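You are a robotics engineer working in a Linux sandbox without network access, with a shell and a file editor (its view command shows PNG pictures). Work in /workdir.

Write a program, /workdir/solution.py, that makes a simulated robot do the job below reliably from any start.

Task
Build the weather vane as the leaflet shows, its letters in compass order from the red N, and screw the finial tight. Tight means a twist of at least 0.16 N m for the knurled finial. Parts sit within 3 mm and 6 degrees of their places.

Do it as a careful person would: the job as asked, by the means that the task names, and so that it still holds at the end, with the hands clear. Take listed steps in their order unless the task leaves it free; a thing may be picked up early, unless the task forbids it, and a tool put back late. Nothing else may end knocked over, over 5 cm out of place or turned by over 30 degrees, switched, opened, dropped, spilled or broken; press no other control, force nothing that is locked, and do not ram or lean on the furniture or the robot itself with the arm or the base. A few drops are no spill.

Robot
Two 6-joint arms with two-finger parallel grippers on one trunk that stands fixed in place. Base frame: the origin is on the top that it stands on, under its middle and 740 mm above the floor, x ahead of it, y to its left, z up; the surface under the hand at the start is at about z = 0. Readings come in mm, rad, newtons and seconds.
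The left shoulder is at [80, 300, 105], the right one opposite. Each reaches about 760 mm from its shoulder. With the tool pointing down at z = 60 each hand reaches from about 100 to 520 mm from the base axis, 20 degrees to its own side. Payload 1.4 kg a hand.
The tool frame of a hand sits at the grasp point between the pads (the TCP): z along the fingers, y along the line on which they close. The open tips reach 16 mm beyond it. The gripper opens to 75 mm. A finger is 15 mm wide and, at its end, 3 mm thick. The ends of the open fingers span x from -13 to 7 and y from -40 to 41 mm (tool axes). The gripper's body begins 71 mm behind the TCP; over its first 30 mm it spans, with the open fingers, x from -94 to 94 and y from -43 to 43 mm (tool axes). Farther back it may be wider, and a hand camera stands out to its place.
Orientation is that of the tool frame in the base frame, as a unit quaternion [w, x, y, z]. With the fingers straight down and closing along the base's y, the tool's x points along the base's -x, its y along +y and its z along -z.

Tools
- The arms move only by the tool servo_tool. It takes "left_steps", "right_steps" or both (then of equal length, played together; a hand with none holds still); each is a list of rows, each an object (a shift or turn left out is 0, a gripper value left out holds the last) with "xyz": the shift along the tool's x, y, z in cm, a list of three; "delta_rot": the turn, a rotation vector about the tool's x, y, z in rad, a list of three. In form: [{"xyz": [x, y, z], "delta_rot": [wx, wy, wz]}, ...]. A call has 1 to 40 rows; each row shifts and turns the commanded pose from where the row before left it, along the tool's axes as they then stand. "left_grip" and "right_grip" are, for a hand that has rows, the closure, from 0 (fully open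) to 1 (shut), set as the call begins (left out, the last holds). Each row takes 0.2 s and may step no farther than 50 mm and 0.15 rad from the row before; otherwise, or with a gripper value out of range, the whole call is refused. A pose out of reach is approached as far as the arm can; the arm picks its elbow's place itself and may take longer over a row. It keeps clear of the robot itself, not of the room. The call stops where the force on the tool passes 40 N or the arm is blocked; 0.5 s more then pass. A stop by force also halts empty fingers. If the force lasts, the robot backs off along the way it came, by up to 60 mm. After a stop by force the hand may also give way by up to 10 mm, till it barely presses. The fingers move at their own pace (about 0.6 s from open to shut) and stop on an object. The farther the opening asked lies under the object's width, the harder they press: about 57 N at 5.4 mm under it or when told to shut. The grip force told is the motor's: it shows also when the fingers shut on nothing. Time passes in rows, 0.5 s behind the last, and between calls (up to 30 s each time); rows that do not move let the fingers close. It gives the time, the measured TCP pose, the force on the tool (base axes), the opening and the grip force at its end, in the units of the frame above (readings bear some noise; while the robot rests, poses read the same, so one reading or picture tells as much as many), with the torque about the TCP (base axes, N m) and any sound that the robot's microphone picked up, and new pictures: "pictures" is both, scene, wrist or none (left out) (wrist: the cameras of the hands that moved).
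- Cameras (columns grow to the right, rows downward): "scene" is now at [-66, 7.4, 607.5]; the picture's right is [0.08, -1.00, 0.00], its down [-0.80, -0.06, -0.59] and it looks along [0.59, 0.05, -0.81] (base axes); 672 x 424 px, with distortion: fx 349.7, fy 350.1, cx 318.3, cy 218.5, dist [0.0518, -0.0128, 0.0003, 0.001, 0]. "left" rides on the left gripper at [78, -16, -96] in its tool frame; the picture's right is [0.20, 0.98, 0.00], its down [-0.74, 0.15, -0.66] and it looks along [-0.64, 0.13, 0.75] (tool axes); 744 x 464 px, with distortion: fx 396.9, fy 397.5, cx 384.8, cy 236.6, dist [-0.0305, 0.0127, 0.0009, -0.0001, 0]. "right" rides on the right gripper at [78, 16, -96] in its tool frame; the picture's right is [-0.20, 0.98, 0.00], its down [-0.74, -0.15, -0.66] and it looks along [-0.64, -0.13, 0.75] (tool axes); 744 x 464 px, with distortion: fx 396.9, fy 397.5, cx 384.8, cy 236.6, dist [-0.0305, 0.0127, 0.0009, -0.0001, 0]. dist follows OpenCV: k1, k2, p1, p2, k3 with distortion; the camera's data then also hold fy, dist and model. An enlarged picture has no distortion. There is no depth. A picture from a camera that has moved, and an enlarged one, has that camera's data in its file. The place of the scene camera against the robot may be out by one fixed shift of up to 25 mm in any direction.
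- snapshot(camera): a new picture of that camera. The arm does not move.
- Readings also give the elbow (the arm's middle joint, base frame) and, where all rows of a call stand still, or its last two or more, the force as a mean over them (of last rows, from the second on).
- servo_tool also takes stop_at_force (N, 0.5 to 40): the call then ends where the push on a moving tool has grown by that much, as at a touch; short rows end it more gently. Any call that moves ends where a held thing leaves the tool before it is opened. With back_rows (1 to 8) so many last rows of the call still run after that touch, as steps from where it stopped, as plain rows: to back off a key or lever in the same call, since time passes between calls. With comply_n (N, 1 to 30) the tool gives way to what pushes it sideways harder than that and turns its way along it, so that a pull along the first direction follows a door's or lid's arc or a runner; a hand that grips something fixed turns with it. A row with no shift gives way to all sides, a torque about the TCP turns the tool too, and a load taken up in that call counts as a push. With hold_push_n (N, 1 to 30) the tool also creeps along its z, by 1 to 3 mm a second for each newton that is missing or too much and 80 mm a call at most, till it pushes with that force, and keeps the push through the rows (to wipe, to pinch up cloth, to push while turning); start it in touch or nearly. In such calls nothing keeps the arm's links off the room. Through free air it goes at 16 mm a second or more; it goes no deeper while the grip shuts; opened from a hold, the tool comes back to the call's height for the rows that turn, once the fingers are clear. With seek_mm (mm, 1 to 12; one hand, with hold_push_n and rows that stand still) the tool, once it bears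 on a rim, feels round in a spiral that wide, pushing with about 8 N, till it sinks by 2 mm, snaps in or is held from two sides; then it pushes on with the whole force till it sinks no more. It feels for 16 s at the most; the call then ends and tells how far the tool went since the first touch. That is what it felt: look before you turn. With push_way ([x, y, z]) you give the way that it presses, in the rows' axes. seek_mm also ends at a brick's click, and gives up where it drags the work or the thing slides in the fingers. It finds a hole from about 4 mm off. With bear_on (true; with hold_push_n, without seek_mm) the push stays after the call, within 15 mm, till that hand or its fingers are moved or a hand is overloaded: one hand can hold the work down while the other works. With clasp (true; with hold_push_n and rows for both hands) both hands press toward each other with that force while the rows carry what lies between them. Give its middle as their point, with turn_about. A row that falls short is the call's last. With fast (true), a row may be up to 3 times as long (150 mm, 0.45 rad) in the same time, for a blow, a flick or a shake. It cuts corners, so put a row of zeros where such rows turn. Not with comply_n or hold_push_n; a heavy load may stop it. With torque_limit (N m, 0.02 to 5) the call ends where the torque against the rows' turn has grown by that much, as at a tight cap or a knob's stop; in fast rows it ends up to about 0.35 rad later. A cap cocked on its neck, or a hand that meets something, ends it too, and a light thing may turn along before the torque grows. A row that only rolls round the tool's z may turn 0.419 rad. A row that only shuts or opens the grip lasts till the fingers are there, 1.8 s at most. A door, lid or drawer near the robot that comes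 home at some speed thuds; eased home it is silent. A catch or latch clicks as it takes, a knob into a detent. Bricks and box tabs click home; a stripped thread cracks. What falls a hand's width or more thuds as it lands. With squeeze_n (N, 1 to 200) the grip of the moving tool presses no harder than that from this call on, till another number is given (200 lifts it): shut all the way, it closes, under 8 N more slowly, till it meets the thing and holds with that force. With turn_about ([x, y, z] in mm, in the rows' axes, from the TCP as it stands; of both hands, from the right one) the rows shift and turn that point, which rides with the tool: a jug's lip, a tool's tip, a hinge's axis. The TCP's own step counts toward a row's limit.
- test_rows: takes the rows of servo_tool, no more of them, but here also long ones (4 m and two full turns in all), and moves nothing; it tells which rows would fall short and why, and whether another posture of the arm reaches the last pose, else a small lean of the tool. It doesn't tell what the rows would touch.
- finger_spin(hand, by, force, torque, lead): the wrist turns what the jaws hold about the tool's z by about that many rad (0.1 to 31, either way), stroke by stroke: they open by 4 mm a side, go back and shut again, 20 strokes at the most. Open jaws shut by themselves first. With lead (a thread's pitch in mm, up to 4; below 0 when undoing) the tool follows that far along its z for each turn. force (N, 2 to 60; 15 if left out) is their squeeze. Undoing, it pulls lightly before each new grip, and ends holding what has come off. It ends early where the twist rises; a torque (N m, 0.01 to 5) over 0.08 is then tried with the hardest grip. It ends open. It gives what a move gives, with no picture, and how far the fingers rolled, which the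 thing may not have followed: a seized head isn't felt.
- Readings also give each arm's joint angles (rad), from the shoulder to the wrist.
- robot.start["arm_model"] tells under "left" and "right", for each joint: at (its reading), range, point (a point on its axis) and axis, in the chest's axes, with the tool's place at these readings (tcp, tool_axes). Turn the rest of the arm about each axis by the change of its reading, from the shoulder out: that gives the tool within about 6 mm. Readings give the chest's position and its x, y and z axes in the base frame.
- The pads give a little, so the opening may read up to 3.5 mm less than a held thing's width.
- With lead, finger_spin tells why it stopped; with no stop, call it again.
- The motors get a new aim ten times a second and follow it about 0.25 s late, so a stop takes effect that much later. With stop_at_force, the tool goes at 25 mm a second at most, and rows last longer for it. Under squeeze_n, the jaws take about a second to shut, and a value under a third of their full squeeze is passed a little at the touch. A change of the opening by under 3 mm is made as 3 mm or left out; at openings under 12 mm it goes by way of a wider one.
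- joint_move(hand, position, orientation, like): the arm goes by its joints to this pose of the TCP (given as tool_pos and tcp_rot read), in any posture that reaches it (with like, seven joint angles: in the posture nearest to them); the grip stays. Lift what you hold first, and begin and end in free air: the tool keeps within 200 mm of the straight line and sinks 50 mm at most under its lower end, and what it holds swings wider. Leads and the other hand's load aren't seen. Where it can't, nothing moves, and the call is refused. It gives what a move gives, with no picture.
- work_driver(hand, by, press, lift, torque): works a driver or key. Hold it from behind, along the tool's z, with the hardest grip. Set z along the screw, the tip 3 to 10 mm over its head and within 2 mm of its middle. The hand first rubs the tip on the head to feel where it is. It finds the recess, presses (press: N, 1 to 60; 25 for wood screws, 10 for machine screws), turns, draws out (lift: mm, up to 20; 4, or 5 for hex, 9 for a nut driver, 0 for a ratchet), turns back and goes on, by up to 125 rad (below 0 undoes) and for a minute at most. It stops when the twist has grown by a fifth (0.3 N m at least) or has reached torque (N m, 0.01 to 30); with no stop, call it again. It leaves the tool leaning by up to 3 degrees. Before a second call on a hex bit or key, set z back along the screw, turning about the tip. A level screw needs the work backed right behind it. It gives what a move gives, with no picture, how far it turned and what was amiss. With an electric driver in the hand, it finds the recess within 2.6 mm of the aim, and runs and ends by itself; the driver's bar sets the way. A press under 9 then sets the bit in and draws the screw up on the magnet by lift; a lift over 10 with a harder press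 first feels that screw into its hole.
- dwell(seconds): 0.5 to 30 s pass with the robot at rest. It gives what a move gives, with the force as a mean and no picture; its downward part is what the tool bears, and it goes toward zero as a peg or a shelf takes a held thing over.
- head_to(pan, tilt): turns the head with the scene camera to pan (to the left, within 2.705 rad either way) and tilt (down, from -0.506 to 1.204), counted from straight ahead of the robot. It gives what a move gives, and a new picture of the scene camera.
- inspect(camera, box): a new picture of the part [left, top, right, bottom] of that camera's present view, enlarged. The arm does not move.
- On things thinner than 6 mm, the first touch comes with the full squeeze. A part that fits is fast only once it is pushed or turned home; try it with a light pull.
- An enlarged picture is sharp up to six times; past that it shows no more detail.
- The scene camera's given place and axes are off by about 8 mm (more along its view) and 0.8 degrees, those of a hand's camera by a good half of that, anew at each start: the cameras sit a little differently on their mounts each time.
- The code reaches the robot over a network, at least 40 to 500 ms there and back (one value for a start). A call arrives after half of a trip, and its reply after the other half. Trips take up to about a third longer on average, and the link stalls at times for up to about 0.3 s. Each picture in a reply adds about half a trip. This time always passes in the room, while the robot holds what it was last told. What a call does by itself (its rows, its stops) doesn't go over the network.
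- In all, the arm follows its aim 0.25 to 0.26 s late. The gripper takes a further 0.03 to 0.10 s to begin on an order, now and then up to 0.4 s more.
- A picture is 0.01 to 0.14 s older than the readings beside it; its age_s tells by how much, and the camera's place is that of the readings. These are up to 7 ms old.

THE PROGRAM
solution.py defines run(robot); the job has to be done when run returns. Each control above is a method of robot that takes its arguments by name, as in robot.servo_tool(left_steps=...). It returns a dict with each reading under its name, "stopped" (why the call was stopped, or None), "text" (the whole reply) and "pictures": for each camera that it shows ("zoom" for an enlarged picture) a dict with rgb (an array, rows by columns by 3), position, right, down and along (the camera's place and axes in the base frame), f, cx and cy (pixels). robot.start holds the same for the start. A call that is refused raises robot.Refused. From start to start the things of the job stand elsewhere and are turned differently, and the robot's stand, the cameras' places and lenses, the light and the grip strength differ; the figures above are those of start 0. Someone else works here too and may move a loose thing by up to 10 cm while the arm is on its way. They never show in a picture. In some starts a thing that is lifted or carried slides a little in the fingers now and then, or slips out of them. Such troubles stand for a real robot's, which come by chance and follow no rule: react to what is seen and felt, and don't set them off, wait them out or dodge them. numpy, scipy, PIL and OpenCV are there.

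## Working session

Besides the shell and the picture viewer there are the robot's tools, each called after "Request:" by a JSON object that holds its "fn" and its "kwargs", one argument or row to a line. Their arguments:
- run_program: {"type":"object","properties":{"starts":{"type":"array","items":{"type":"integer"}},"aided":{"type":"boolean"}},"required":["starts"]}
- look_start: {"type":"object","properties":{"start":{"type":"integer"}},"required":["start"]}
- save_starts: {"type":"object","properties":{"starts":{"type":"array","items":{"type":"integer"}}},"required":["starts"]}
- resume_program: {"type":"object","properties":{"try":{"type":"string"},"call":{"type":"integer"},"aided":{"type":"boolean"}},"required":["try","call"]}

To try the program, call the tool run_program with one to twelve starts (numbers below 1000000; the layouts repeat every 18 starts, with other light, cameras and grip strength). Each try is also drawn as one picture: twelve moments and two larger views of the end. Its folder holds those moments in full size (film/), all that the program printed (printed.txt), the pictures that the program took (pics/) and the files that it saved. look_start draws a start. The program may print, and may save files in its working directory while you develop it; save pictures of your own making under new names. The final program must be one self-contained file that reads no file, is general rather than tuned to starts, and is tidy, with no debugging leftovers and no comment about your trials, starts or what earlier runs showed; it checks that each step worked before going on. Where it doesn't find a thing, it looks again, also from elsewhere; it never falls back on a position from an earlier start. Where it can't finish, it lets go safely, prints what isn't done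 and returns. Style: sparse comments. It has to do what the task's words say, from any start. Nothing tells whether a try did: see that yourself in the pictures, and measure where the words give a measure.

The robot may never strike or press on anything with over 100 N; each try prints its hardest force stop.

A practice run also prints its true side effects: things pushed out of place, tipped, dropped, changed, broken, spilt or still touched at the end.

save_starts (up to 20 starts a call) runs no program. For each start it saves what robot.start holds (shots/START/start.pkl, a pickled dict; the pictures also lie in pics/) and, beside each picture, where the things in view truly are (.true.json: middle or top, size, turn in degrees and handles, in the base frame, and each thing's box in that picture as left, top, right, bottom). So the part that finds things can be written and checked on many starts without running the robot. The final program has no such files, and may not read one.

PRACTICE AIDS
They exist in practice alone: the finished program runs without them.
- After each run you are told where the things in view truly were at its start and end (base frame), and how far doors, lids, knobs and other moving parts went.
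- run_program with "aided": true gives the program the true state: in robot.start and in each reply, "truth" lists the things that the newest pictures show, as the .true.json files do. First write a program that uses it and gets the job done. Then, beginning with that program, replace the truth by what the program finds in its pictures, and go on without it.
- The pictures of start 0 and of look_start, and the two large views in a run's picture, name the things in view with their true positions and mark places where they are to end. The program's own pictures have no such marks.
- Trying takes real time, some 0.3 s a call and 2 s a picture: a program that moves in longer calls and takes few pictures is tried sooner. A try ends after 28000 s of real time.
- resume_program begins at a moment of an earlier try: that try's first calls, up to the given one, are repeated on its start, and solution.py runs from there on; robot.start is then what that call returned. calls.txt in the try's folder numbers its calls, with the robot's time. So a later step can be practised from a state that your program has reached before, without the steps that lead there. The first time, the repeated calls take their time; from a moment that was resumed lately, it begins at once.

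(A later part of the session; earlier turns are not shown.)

View /tmp/m.png

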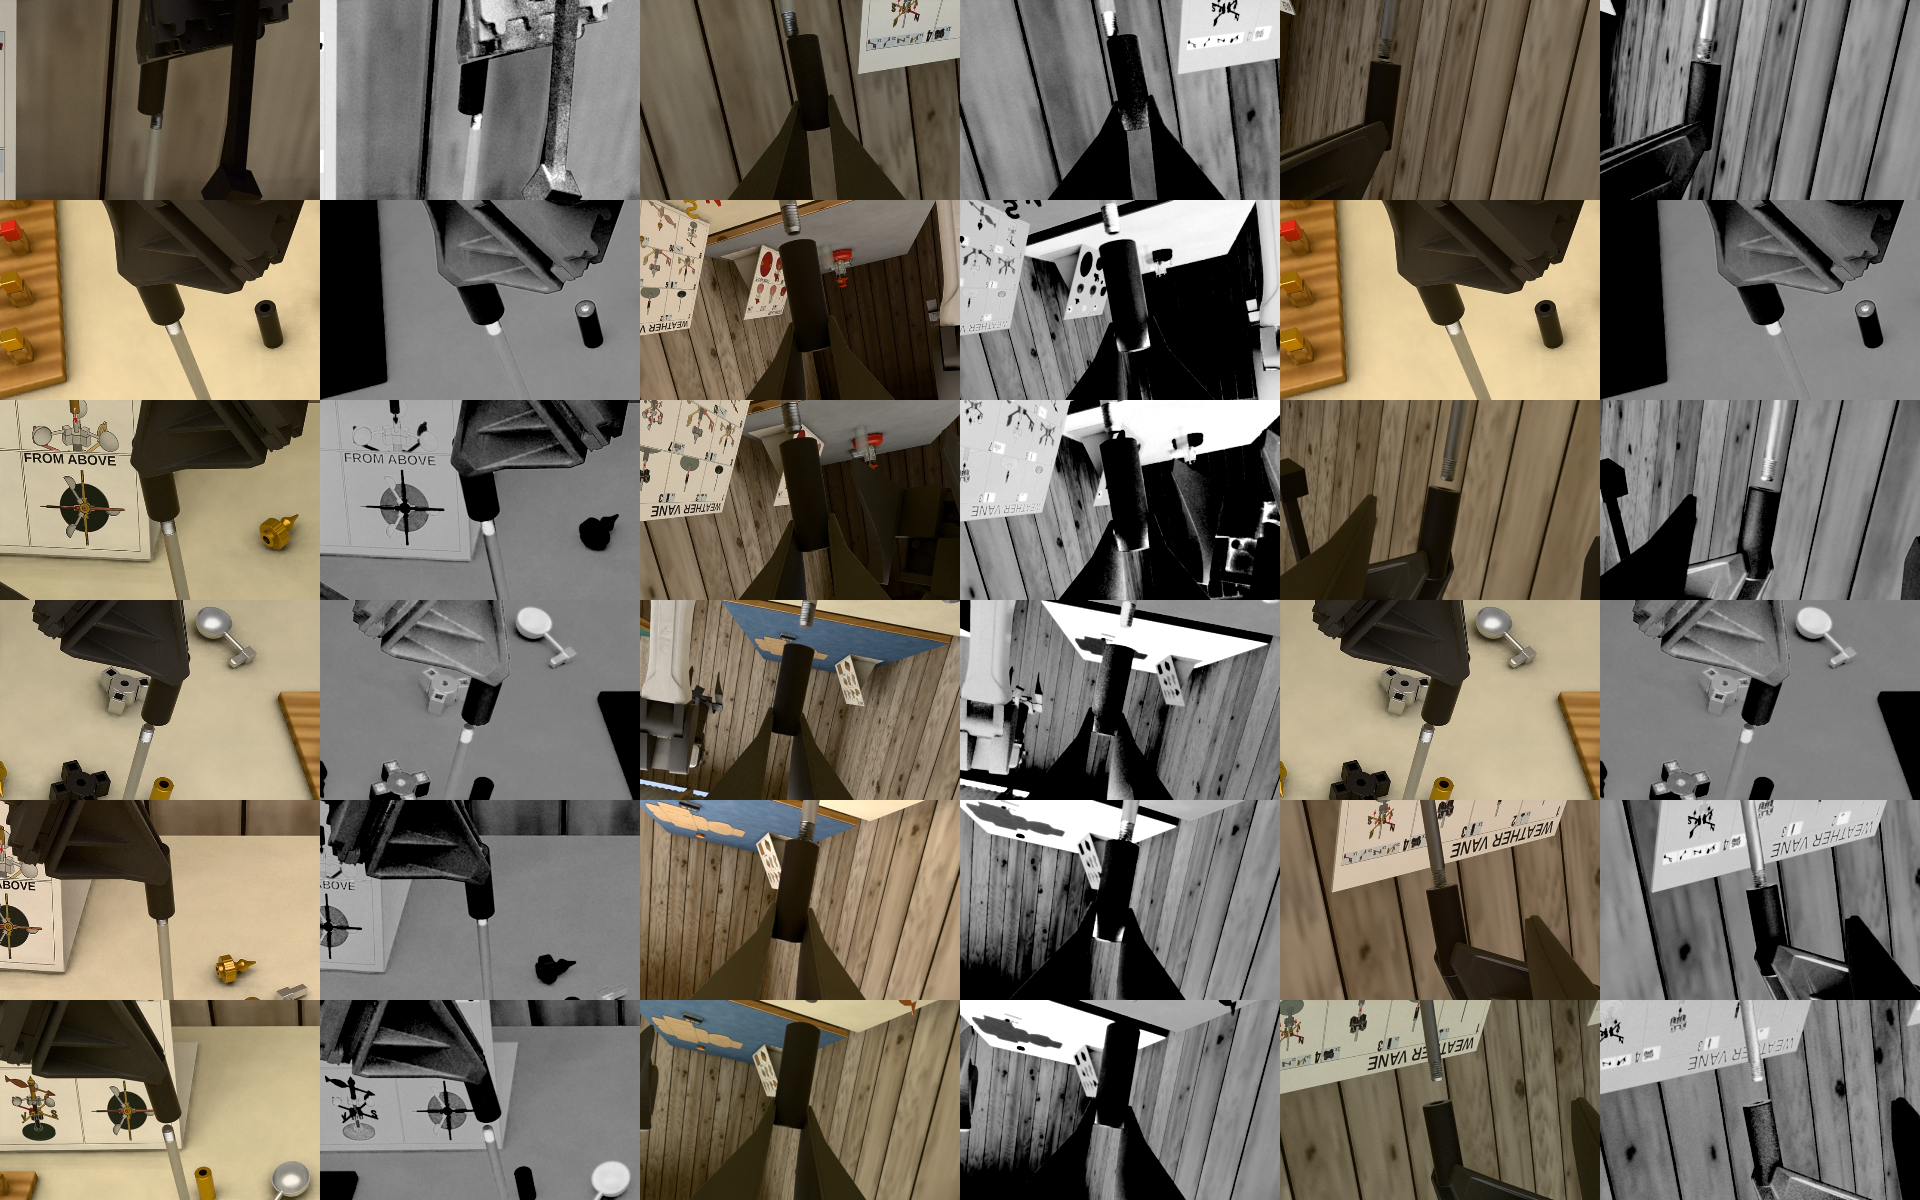

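```bash
cd /workdir && python - <<'EOT'
import re,glob,numpy as np
R=[]
for f in sorted(glob.glob('runs/02[89]_*/log.txt')+glob.glob('runs/033_*/log.txt')):
    L=open(f).read().split('\n')
    for i,l in enumerate(L):
        if ' pick miss ' in l:
            m=re.search(r'i(\d+) measure \(\((.{4,6}) \(([\d.]+)/(\d+) ([\d.]+)/(\d+)\)',L[i-1])
            if m: R.append((float(m[3]),int(m[4]),float(m[5]),int(m[6]),m[2],f[5:16],m[1],'MISS' if any('missed' in x for x in L[i:i+4]) else ''))
print(len(R))
for r in sorted(R):
    if r[0]<0.5 and r[1]>25 or r[-1]: print(r)
EOT
```

```text
312
(0.0, 0, 0.66, 281, 'wind c', '028_start0/', '177', 'MISS')
(0.37, 80, 0.85, 180, 'finial', '028_start17', '347', '')
(0.71, 188, 0.84, 329, 'wind c', '033_start48', '288', 'MISS')
(0.71, 270, 0.87, 362, 'wind c', '033_start48', '301', 'MISS')
(0.8, 213, 0.88, 461, 'fish p', '029_start37', '58', 'MISS')
(0.87, 86, 0.95, 231, 'wind c', '033_start48', '347', 'MISS')
(0.9, 309, 0.74, 300, 'wind c', '029_start45', '72', 'MISS')
(1.0, 5, 0.91, 259, 'wind c', '033_start48', '410', 'MISS')
```

```bash
cd /workdir; wc -l src/*; cat build.sh; cp -r src bak/src8; cat src/e_fit.py
```

```text
   172 src/a_kin.py
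   114 src/b_solid.py
   164 src/c_parts.py
   193 src/d_hand.py
   240 src/e_fit.py
   255 src/f_rig.py
   335 src/g_find.py
   191 src/h_bench.py
   259 src/i_plan.py
   259 src/j_look.py
   434 src/k_work.py
   251 src/l_build.py
  2867 total
#!/bin/bash
cd /workdir
if [ "$1" = final ]; then cat src/*.py | grep -v '#dbg$' > solution.py; else cat src/*.py dev/hooks.py "$@" > solution.py; fi


# ---------------------------------------------------------------- fitting solids to pictures

class Frame:
    """A pose relative to a parent. With sigma (mm, then degrees; the parent's axes) a fit may move it."""

    def __init__(self, T, parent=None, sigma=None, solid=None):
        self.T, self.parent, self.solid = T, parent, solid
        self.expect(T, sigma)

    def expect(self, T, sigma):
        self.mean = T
        self.sigma = None if sigma is None else np.r_[sigma[:3], np.radians(sigma[3:])]

    def chain(self):
        return [self] + (self.parent.chain() if self.parent else [])

    def world(self):
        return self.parent.world() @ self.T if self.parent else self.T


class View:
    """An undistorted picture, the frame of its camera, and the things that may block its sight."""

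    def __init__(self, rgb, f, centre, frame, blockers=(), inner=0.5):
        self.rgb, self.f, self.centre, self.frame = rgb, f, np.asarray(centre, float), frame
        self.blockers, self.inner = list(blockers), inner
        self.size = vec(rgb.shape[1], rgb.shape[0])
        self.smooth = cv2.GaussianBlur(rgb.astype(np.float32), (0, 0), 0.8)
        fine = np.linalg.norm(np.diff(self.smooth[::4], axis=1), axis=2)
        self.floor = max(1.2, 2.5 * float(np.median(fine)))
        self.maps = {}

    def pixels(self, C):
        return C[..., :2] / np.maximum(C[..., 2:], 1.0) * self.f + self.centre

    def project(self, P):
        return self.pixels(apply(inv(self.frame.world()), P))

    def ray(self, u):
        T = self.frame.world()
        return T[:3, 3], unit(np.insert((np.asarray(u) - self.centre) / self.f, 2, 1.0, -1)) @ T[:3, :3].T

    def on_level(self, u, z):
        o, d = self.ray(u)
        return o + d * (z - o[2]) / d[..., 2:]

    def inside(self, u, border=3):
        return ((u >= border) & (u < self.size - border)).all(-1)

    def edge_maps(self, scale):
        """Edge strength in eight directions, shrunk by scale and spread by a pixel."""
        if scale not in self.maps:
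            small = cv2.resize(self.smooth, None, fx=1 / scale, fy=1 / scale, interpolation=cv2.INTER_AREA)
            gx, gy = cv2.Sobel(small, cv2.CV_32F, 1, 0) / 8, cv2.Sobel(small, cv2.CV_32F, 0, 1) / 8
            xx, xy, yy = (gx * gx).sum(2), (gx * gy).sum(2), (gy * gy).sum(2)
            g = np.sqrt(xx + yy)
            angle = 0.5 * np.arctan2(2 * xy, xx - yy)
            ridge = np.clip(g / (cv2.GaussianBlur(g, (0, 0), 2.0) + 0.5 * self.floor) - 0.7, 0, 1)
            strength = ridge * g / (g + 1.5 * self.floor)
            maps = [cv2.GaussianBlur(cv2.dilate(strength * np.cos(angle - k * PI / 8) ** 8, np.ones((2, 2))),
                                     (0, 0), 0.7) for k in range(8)]
            self.maps[scale] = np.stack(maps).astype(np.float32)
        return self.maps[scale]


class Outline:
    """The edge points of one body that one view can see."""

    def __init__(self, view, body, others=(), most=500, self_hiding=True):
        solid, W, cam = body.solid, body.world(), view.frame.world()
        M = inv(cam) @ W
        eye = inv(M)[:3, 3]
        i, rim = solid.edges_from(eye)
        C = apply(M, solid.P[i])
        u = view.pixels(C)
        t = view.pixels(C + solid.tangent[i] @ M[:3, :3].T * 0.1) - u
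        span = np.linalg.norm(t, axis=1) * np.maximum(C[:, 2], 1.0) / view.f * 10
        k = np.nonzero(view.inside(u) & (C[:, 2] > 20) & (span > 0.3))[0]
        share = max(1.0, len(k) / most)
        k = k[(np.arange(int(len(k) / share)) * share).astype(int)]
        self.whole = float((solid.length[i[k]] * span[k]).sum()) * share
        if self_hiding and len(k):
            k = k[~solid.hides(eye, solid.P[i[k]], solid.owner[i[k]])]
        for other, grow in [(b, 0.2) for b in others if b is not body] + view.blockers:
            if len(k) and other is not body:
                O = inv(other.world())
                k = k[~other.solid.hides(apply(O, cam[:3, 3]), apply(O @ W, solid.P[i[k]]), grow=grow)]
        self.view, self.body = view, body
        self.P, self.u, self.rim = solid.P[i[k]], u[k], rim[k]
        t = t[k] / np.linalg.norm(t[k], axis=1)[:, None]
        self.normal = np.c_[-t[:, 1], t[:, 0]]
        outward = view.pixels(C[k] + (solid.na + solid.nb)[i[k]] @ M[:3, :3].T * 0.1) - self.u
        self.normal[(outward * self.normal).sum(1) < 0] *= -1
        self.mm = C[k, 2] / view.f
        self.weight = solid.length[i[k]] * span[k] * share * np.where(self.rim, 1.0, view.inner)
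        self.shift = np.zeros(2)

    def scores(self, scale, reach):
        """How well the outline lies on edges, for every shift of up to reach cells either way."""
        maps = self.view.edge_maps(scale)
        _, h, w = maps.shape
        k = np.round(np.arctan2(self.normal[:, 1], self.normal[:, 0]) / (PI / 8)).astype(int) % 8
        c = np.round((self.u + 0.5) / scale).astype(int)
        d = np.arange(-reach, reach + 1)
        x, y = np.clip(c[:, :1] + d, 0, w - 1), np.clip(c[:, 1:] + d, 0, h - 1)
        found = maps.ravel()[((k * h)[:, None] + y)[:, :, None] * w + x[:, None, :]]
        return np.tensordot(self.weight.astype(np.float32), found, 1)

    def match(self, reach_mm):
        """Finds for each point the likeliest edge along its normal."""
        view, n = self.view, self.normal
        if not len(n):
            self.target, self.found = np.zeros(0), np.zeros(0)
            return
        reach = max(2.0, reach_mm / float(np.median(self.mm)))
        s = np.arange(-math.ceil(reach) - 2, math.ceil(reach) + 3, dtype=np.float32)
        t = np.c_[n[:, 1], -n[:, 0]]
        line = (self.u + self.shift)[:, None] + n[:, None] * s[:, None]

        def colours(side):
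            grid = (line + t[:, None] * side).astype(np.float32)
            return cv2.remap(view.smooth, grid[..., 0], grid[..., 1], cv2.INTER_LINEAR, borderMode=cv2.BORDER_REPLICATE)

        a, b, c = colours(-1.5), colours(0.0), colours(1.5)
        mean = (a + b + c) / 3
        g = np.linalg.norm(mean[:, 2:] - mean[:, :-2], axis=2) / 2
        across = np.linalg.norm(a - c, axis=2)[:, 2:-2] / 3
        lo, mid, hi = g[:, :-2], g[:, 1:-1], g[:, 2:]
        peak = (mid >= lo) & (mid > hi) & (mid > view.floor) & (across < 0.55 * mid + 0.3 * view.floor)
        worth = peak * mid / (mid + 4 * view.floor) * np.exp(-(s[2:-2] / reach) ** 2)
        r, j = np.arange(len(n)), worth.argmax(1)
        lo, mid, hi = lo[r, j], mid[r, j], hi[r, j]
        fine = np.clip(0.5 * (lo - hi) / np.minimum(lo - 2 * mid + hi, -1e-6), -0.5, 0.5)
        self.target = ((self.u + self.shift) * n).sum(1) + s[2:-2][j] + fine
        self.found = peak[r, j] * mid / (mid + 1.5 * view.floor)

    def misses(self):
        """Distances (mm) from the matched edges, with the points and their gradients in the world."""
        cam = self.view.frame.world()
        X = apply(self.body.world(), self.P)
        C = apply(inv(cam), X)
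        r = ((self.view.pixels(C) * self.normal).sum(1) - self.target) * self.mm
        g = np.c_[self.normal, -(self.normal * C[:, :2]).sum(1) / C[:, 2]]
        return r, X, g @ cam[:3, :3].T

    def support(self):
        """The share of the outline that lies on an edge."""
        if not len(self.P):
            return 0.0
        r = self.misses()[0]
        good = (self.found > 0) * np.exp(-(r / (0.3 + 0.9 * self.mm)) ** 4)
        return float((good * self.weight).sum() / self.weight.sum())


class Fit:
    """Moves the free frames till the edges of the bodies lie on the edges in the views."""

    def __init__(self, views, bodies, search=0.0, reaches=(2.5, 1.8, 1.2, 0.8, 0.6), most=500, pairs=None, others=(), loose=None):
        self.before = {frame: frame.T for frame in loose or {}}
        for frame in self.before:
            frame.expect(frame.T, loose[frame])
        self.pairs = pairs or [(v, b) for v in views for b in bodies]
        frames = [f for v, b in self.pairs for f in v.frame.chain() + b.chain() if f.sigma is not None]
        self.frames = list(dict.fromkeys(frames))
        for k, reach in enumerate(reaches):
            self.outlines = [Outline(v, b, list(bodies) + list(others), most) for v, b in self.pairs]
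            if k == 0 and search:
                self.find_shifts(search)
            for o in self.outlines:
                o.match(reach)
            if k == 0 and search:
                self.step(None)
            for _ in range(3):
                self.step(reach)
        for frame in self.before:
            frame.expect(frame.T, None)

    def undo(self):
        for frame, T in self.before.items():
            frame.T = T

    def find_shifts(self, search):
        """Bodies that can only move together against a camera are looked for together."""
        groups = {}
        for o in self.outlines:
            if len(o.P) > 5:
                apart = set(o.view.frame.chain()) ^ set(o.body.chain())
                loose = frozenset(f for f in apart if f.sigma is not None and f.sigma[:3].max() > 1.5)
                if loose:
                    groups.setdefault((o.view, loose), []).append(o)
        for group in groups.values():
            mm = float(np.median(np.concatenate([o.mm for o in group])))
            scale = int(np.clip(round(max(0.55, search / 25) / mm), 1, 6))
            reach = max(2, int(search / mm / scale))
            d = np.arange(-reach, reach + 1)
            total = sum(o.scores(scale, reach) for o in group) * (1 - 0.12 * (d ** 2 + d[:, None] ** 2) / reach ** 2)
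            y, x = np.unravel_index(total.argmax(), total.shape)
            for o in group:
                o.shift = vec(d[x], d[y]) * scale

    def step(self, reach):
        n = 6 * len(self.frames)
        H, b = np.zeros((n, n)), np.zeros(n)
        worlds = [f.world() for f in self.frames]
        for o in self.outlines:
            if not len(o.P):
                continue
            r, X, g = o.misses()
            w = o.weight * o.found / 12.0 / (0.1 ** 2 + (0.35 * o.mm) ** 2)
            if reach:
                w = w / (1 + (r / (0.25 * reach + 0.4 * o.mm)) ** 2) ** 2
            J = np.zeros((len(r), n))
            for k, (f, W) in enumerate(zip(self.frames, worlds)):
                sign = (f in o.body.chain()) - (f in o.view.frame.chain())
                if sign:
                    J[:, 6 * k:6 * k + 3] = sign * g @ W[:3, :3]
                    J[:, 6 * k + 3:6 * k + 6] = sign * np.cross(X - W[:3, 3], g) @ W[:3, :3]
            H += J.T @ (J * w[:, None])
            b += J.T @ (w * r)
        for k, f in enumerate(self.frames):
            A = np.kron(np.eye(2), f.T[:3, :3]) / f.sigma[:, None]
            H[6 * k:6 * k + 6, 6 * k:6 * k + 6] += A.T @ A
            b[6 * k:6 * k + 6] += A.T @ (offset(f.mean, f.T) / f.sigma)
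        if n:
            d = -np.linalg.solve(H, b)
            for k, f in enumerate(self.frames):
                f.T = f.T @ pose(d[6 * k:6 * k + 3], rot(d[6 * k + 3:6 * k + 6]))

    def chosen(self, bodies, view):
        return [o for o in self.outlines if (not bodies or o.body in bodies) and view in (None, o.view)]

    def support(self, *bodies, view=None):
        """The share of the outlines, of some bodies or of all, that lies on edges."""
        return sum(o.support() * o.weight.sum() for o in self.chosen(bodies, view)) / max(self.seen(*bodies, view=view), 1e-9)

    def seen(self, *bodies, view=None):
        """Length (mm) of outline in sight."""
        return sum(o.weight.sum() for o in self.chosen(bodies, view))
```

```bash
cd /workdir; cat src/f_rig.py
```

```text
# ---------------------------------------------------------------- driving the robot

class Trouble(Exception):
    """A step did not work out."""


class Stopped(Trouble):
    """A move ended early."""


STILL = [{'xyz': [0, 0, 0]}]
FRICTION = vec(9, 20, 22, 23, 15, 13) / 1000
SIDE_STEP = vec(10, 12, 14, 20, 20, 20) / 1000
OPEN = 75.0
LINKS = [Solid([lathe([(r, -r), (r, length + r * 0.8)], 10)], step=200) for r, length in ((50, UPPER), (50, FORE), (42, WRIST), (45, 55))]


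def camera_pose(picture):
    U, _, V = np.linalg.svd(np.c_[picture['right'], picture['down'], picture['along']])
    return pose(picture['position'], U @ V)


def frame_along(a, b):
    z = unit(b - a)
    x = unit(np.cross(z, (0.3, 0.5, 0.81)))
    return pose(a, np.c_[x, np.cross(z, x), z])


class Arm:
    """One arm. Postures given to it are true ones; it allows for its own reading error and for joint friction."""

    def __init__(self, rig, hand):
        self.rig, self.hand = rig, hand
        self.frame = Frame(pose())
        self.fingers = [Frame(pose(), self.frame, solid=FINGERS[s]) for s in (1, -1)]
        self.body = Frame(pose(), self.frame, solid=BODIES[hand])
        self.links = [Frame(pose(), solid=s) for s in LINKS]
        self.fixes, self.bias = [], np.zeros(6)
        self.mishaps, self.held, self.width, self.fumbles = [], None, 0.0, 0
        self.lag, self.way = {1: FRICTION.copy(), -1: -FRICTION}, np.zeros(6)
        self.update()
        self.order = self.read.copy()
        self.mount = Frame(inv(fk(hand, self.read)) @ camera_pose(rig.robot.start['pictures'][hand]), self.frame)

    def update(self):
        reply, hand, s = self.rig.reply, self.hand, SIDE[self.hand]
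        a = reply[hand + '_joint angles']
        T = fk(hand, vec(-s * a[0], a[1], a[3], a[4], -s * (a[5] - PI / 2), -s * a[6]))
        self.read = ik(hand, pose(reply[hand + '_tool_pos'], T[:3, :3]))
        self.opening = float(reply[hand + '_gripper_width'])
        self.q = self.read + self.error(self.read)
        shoulder, elbow, wrist, H, self.frame.T = arm_points(hand, self.q)
        self.frame.expect(self.frame.T, None)
        for finger, side in zip(self.fingers, (1, -1)):
            finger.T = pose((0, side * self.opening / 2, 0))
        joints = [shoulder, elbow, wrist, H[:3, 3], apply(H, (-55, 0, 0))]
        for link, a, b in zip(self.links, joints, joints[1:]):
            link.T = frame_along(a, b)

    def error(self, q):
        """True minus read joint angles: a bias, and what it left over at the nearest postures where the truth was seen."""
        if not self.fixes:
            return np.zeros_like(q)
        at, true = map(np.array, zip(*self.fixes))
        w = 1 / (((q[..., None, :] - at) ** 2).sum(-1) + 1e-3) ** 2
        rest = w @ offset(fk(self.hand, at + self.bias), true) / (w.sum(-1, keepdims=True) + 1)
        T = fk(self.hand, q + self.bias)
        return ik(self.hand, pose(T[..., :3, 3] + rest[..., :3], Rot.from_rotvec(rest[..., 3:]).as_matrix() @ T[..., :3, :3])) - q

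    def learn(self):
        """Takes the fitted pose of the hand as the true one."""
        self.fixes = [fix for fix in self.fixes if norm(fix[0] - self.read) > 0.3] + [(self.read, self.frame.T)]
        trust = vec(8, 8, 8, 0.012, 0.012, 0.012)
        A = np.vstack([(offset(fk(self.hand, q), fk(self.hand, q + 1e-4 * np.eye(6))) / 1e-4 / trust).T for q, _ in self.fixes])
        misses = np.concatenate([offset(fk(self.hand, q), T) / trust for q, T in self.fixes])
        self.bias = np.linalg.solve(A.T @ A + np.eye(6) / (2 * DEG) ** 2, A.T @ misses)
        self.update()

    def margin(self, Q):
        return joint_margin(Q - self.bias)

    def orders(self, path, speed):
        """Joint orders, one a row, that lead through the true postures of path."""
        path = np.array(path)
        path = np.vstack([self.read, path - self.error(path - self.error(path))])
        dense = np.vstack([path[:1]] + [joint_line(a, b, 3.0)[1:] for a, b in zip(path, path[1:])])
        T = fk(self.hand, dense)
        steps = np.maximum(np.linalg.norm(np.diff(T[:, :3, 3], axis=0), axis=1), 230 * np.linalg.norm(np.diff(dense, axis=0), axis=1))
        along = np.r_[0, np.cumsum(steps + 1e-6)]
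        n = int(along[-1] / (0.2 * speed) * 1.2) + 2
        pace = np.minimum(np.minimum(np.arange(1, n + 1) / 2, np.arange(n, 0, -1) / 3.5), 1)
        at = np.r_[0, np.cumsum(pace)] / pace.sum() * along[-1]
        Q = np.array([np.interp(at, along, column) for column in dense.T]).T
        out, mark = [], Q[0]
        for k in range(1, n + 1):
            ahead = Q[min(n, k + 1)] - mark
            moving = abs(ahead) > 0.003
            self.way = np.where(moving, np.sign(ahead), self.way)
            mark = np.where(moving, Q[k], mark)
            out.append(Q[k] + np.where(self.way > 0, self.lag[1], np.where(self.way < 0, self.lag[-1], 0)))
        return out, Q

    def rows(self, orders):
        """Rows that take the commanded pose through joint orders, within the limits of a row, each with the order it ends at."""
        rows = []
        for start, end in zip([self.order, *orders], orders):
            for count in itertools.count(2):
                Q = np.linspace(start, end, count)
                T = fk(self.hand, Q)
                if np.max([np.divide(apart(A, B), (48, 0.145)) for A, B in zip(T, T[1:])]) <= 1:
                    break
            rows += [({'xyz': (d[:3, 3] / 10).round(9).tolist(), 'delta_rot': rotvec(d[:3, :3]).round(9).tolist()}, q)
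                     for d, q in zip(inv(T[:-1]) @ T[1:], Q[1:])]
        return rows

    def send(self, orders, **options):
        rows = self.rows(orders)
        for k in range(0, len(rows), 40):
            steps, ends = zip(*rows[k:k + 40])
            try:
                why = self.rig.call('servo_tool', **{self.hand + '_steps': list(steps)}, **options)['stopped']
            except self.rig.robot.Refused as refusal:
                why = str(refusal)
            self.order = ends[-1]
            if why or abs(self.order - self.read).max() > 0.17:
                note('STOP', why, self.order, self.read, self.rig.reply[self.hand + '_wrist_torque'], '' if why else self.rig.reply['text'][:300])  #dbg
                if 'torque_limit' in options:
                    self.rig.call('servo_tool', **{self.hand + '_steps': STILL}, **self.jaws(self.width + 2 * PLAY))
                self.order, self.way = self.read.copy(), np.zeros(6)
                self.sync()
                raise Stopped(f'the {self.hand} arm did not get where it was sent: {why or "it was held back"}')

    def follow(self, path, speed=160.0, learn=0.0, **options):
        """With learn, so much of how far the joints then trail their orders is taken for friction from now on."""
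        self.rig.aim = self, path[-1]
        orders, Q = self.orders(path, speed)
        self.send(orders, **options)
        sure = abs(Q - Q[-1]).max(0) > 0.006
        note('move', self.hand, (self.read - Q[-1]) * 1000, (self.order - self.read) * 1000, self.way, fk(self.hand, self.read)[:3, 3] - fk(self.hand, Q[-1])[:3, 3])  #dbg
        for way, lag in self.lag.items():
            lag += learn * np.clip(self.order - self.read - lag, -0.015, 0.015) * (sure & (self.way == way))

    def line(self, *poses):
        """Postures along straight lines from where the hand is through poses."""
        poses = (self.frame.T,) + poses
        steps = [between(A, B, int(max(np.divide(apart(A, B), (8, 0.04)))) + 1)[1:] for A, B in zip(poses, poses[1:])]
        return ik(self.hand, np.concatenate(steps))

    def come(self, T, way_in, speed=45.0):
        """Arrives at T along the vector way_in, after a side step that gives each joint's friction a known sense."""
        path = ik(self.hand, between(shifted(T, -way_in), T, 4))
        moves = path[-1] - path[0]
        sense = np.where(abs(moves) > 0.003, np.sign(moves), vec(1, 1, 1, -1, 1, 1))
        self.follow([path[0] - sense * np.maximum(0, SIDE_STEP - abs(moves)), *path], speed, learn=1.0)

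    def go_on(self, T):
        """Carries the last move on to T, with the joints' friction as it stands."""
        self.send(self.order + np.linspace(0, 1, 4)[1:, None] * (ik(self.hand, T) - self.q))

    def shake_to(self, T, force):
        """Rocks each joint through its friction about a pose, so that a part that bears on a chamfer can follow it."""
        change = ik(self.hand, T) - self.q
        middle, half = (self.lag[1] + self.lag[-1]) / 2, (self.lag[1] - self.lag[-1]) / 2
        swings = np.sin(np.arange(1, 19)[:, None] * vec(0.7, 0.9, 1.1, 0.8, 1.0, 0.6)) * 1.3 * self.way
        self.way = np.where(change > 0, 1, -1)
        self.send(self.read + change + middle + half * np.vstack([force * swings.clip(-1, 1), self.way]))

    def sync(self):
        """Makes the commanded pose a known one."""
        T = fk(self.hand, self.order)
        x, y, z, w = Rot.from_matrix(T[:3, :3]).as_quat().tolist()
        try:
            self.rig.call('joint_move', hand=self.hand, position=T[:3, 3].tolist(), orientation=[w, x, y, z],
                          like=[float(a) for a in self.rig.reply[self.hand + '_joint angles']])
        except self.rig.robot.Refused:
            note('sync refused')  #dbg
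            pass

    def take(self, part, T, width):
        part.T, part.parent, self.held, self.width, self.fumbles = T, self.frame, part, width, 0

    def shyness(self, T):
        """A cost for tool poses like those at which something has gone wrong."""
        cost = np.zeros(T.shape[:-2])
        for M in self.mishaps:
            cost += 4 * np.exp(-((T[..., :3, :3] - M[:3, :3]) ** 2).sum((-1, -2)) / 0.3 - ((T[..., :3, 3] - M[:3, 3]) ** 2).sum(-1) / 70 ** 2)
        return cost

    def load(self):
        return None if self.held is None else np.c_[apply(self.held.T, self.held.kind.balls[:, :3]), self.held.kind.balls[:, 3]]

    def balls(self, Q=None):
        centres, radii = arm_balls(self.hand, self.q[None] if Q is None else Q)
        return np.c_[centres.reshape(-1, 3), np.tile(radii, len(centres))]

    def jaws(self, opening, squeeze=200.0):
        return {} if opening is None else {self.hand + '_grip': float(np.clip(1 - opening / OPEN, 0, 1)), 'squeeze_n': squeeze}

    def grip(self, opening, squeeze=200.0):
        self.send([self.order] * (1 if opening else 3), **self.jaws(opening, squeeze))


class Rig:
    """The robot's arms and cameras."""

    def __init__(self, robot):
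        self.robot, self.reply = robot, robot.start
        self.arms = {hand: Arm(self, hand) for hand in SIDE}
        self.aim = self.arms['left'], self.arms['left'].q
        self.lenses = {name: dict(robot.start['pictures'][name]) for name in ('scene', 'left', 'right')}
        self.head = Frame(camera_pose(self.lenses['scene']))
        self.scene = Frame(pose(), self.head)

    def call(self, tool, **arguments):
        reply = getattr(self.robot, tool)(**arguments)
        if 'left_tool_pos' in reply:
            self.reply = reply
            for arm in self.arms.values():
                arm.update()
        return reply

    def turn_head(self, pan, tilt):
        self.head.T = camera_pose(self.call('head_to', pan=pan, tilt=tilt)['pictures']['scene'])

    def frame_of(self, camera):
        return self.scene if camera == 'scene' else self.arms[camera].mount

    def pixels(self, camera, P):
        """Where points of the world fall in a camera's plain picture."""
        lens, C = self.lenses[camera], apply(inv(self.frame_of(camera).world()), P)
        x = C[..., :2] / np.maximum(C[..., 2:], 10.0)
        r2 = np.minimum((x * x).sum(-1, keepdims=True), 2.0)
        return x * (1 + lens['dist'][0] * r2 + lens['dist'][1] * r2 ** 2) * lens['f'] + (lens['cx'], lens['cy'])

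    def size(self, camera):
        return vec(*self.lenses[camera]['rgb'].shape[1::-1])

    def enlarge(self, camera, middle, half):
        """The view of a box about a pixel, at least half pixels wide and high to either side."""
        size = self.size(camera)
        half = size * np.clip((half / size).max(), 1 / 12, 0.5)
        middle = np.clip(middle, half, size - half)
        picture = self.call('inspect', camera=camera, box=[int(round(x)) for x in (*(middle - half), *(middle + half))])['pictures']['zoom']
        blockers = []
        for hand, arm in self.arms.items():
            blockers += [(f, 1.0) for f in arm.fingers] if hand == camera else [(f, 2.0) for f in arm.fingers + [arm.body] + arm.links]
        return View(picture['rgb'], picture['f'], (picture['cx'], picture['cy']), self.frame_of(camera), blockers)

    def look(self, camera, P, spare):
        """The view that just takes in points, with some mm to spare."""
        u = np.clip(self.pixels(camera, P), 0, self.size(camera))
        distance = np.linalg.norm(P - self.frame_of(camera).world()[:3, 3], axis=1).min()
        return self.enlarge(camera, (u.min(0) + u.max(0)) / 2, np.ptp(u, axis=0) / 2 + spare / distance * self.lenses[camera]['f'])
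```

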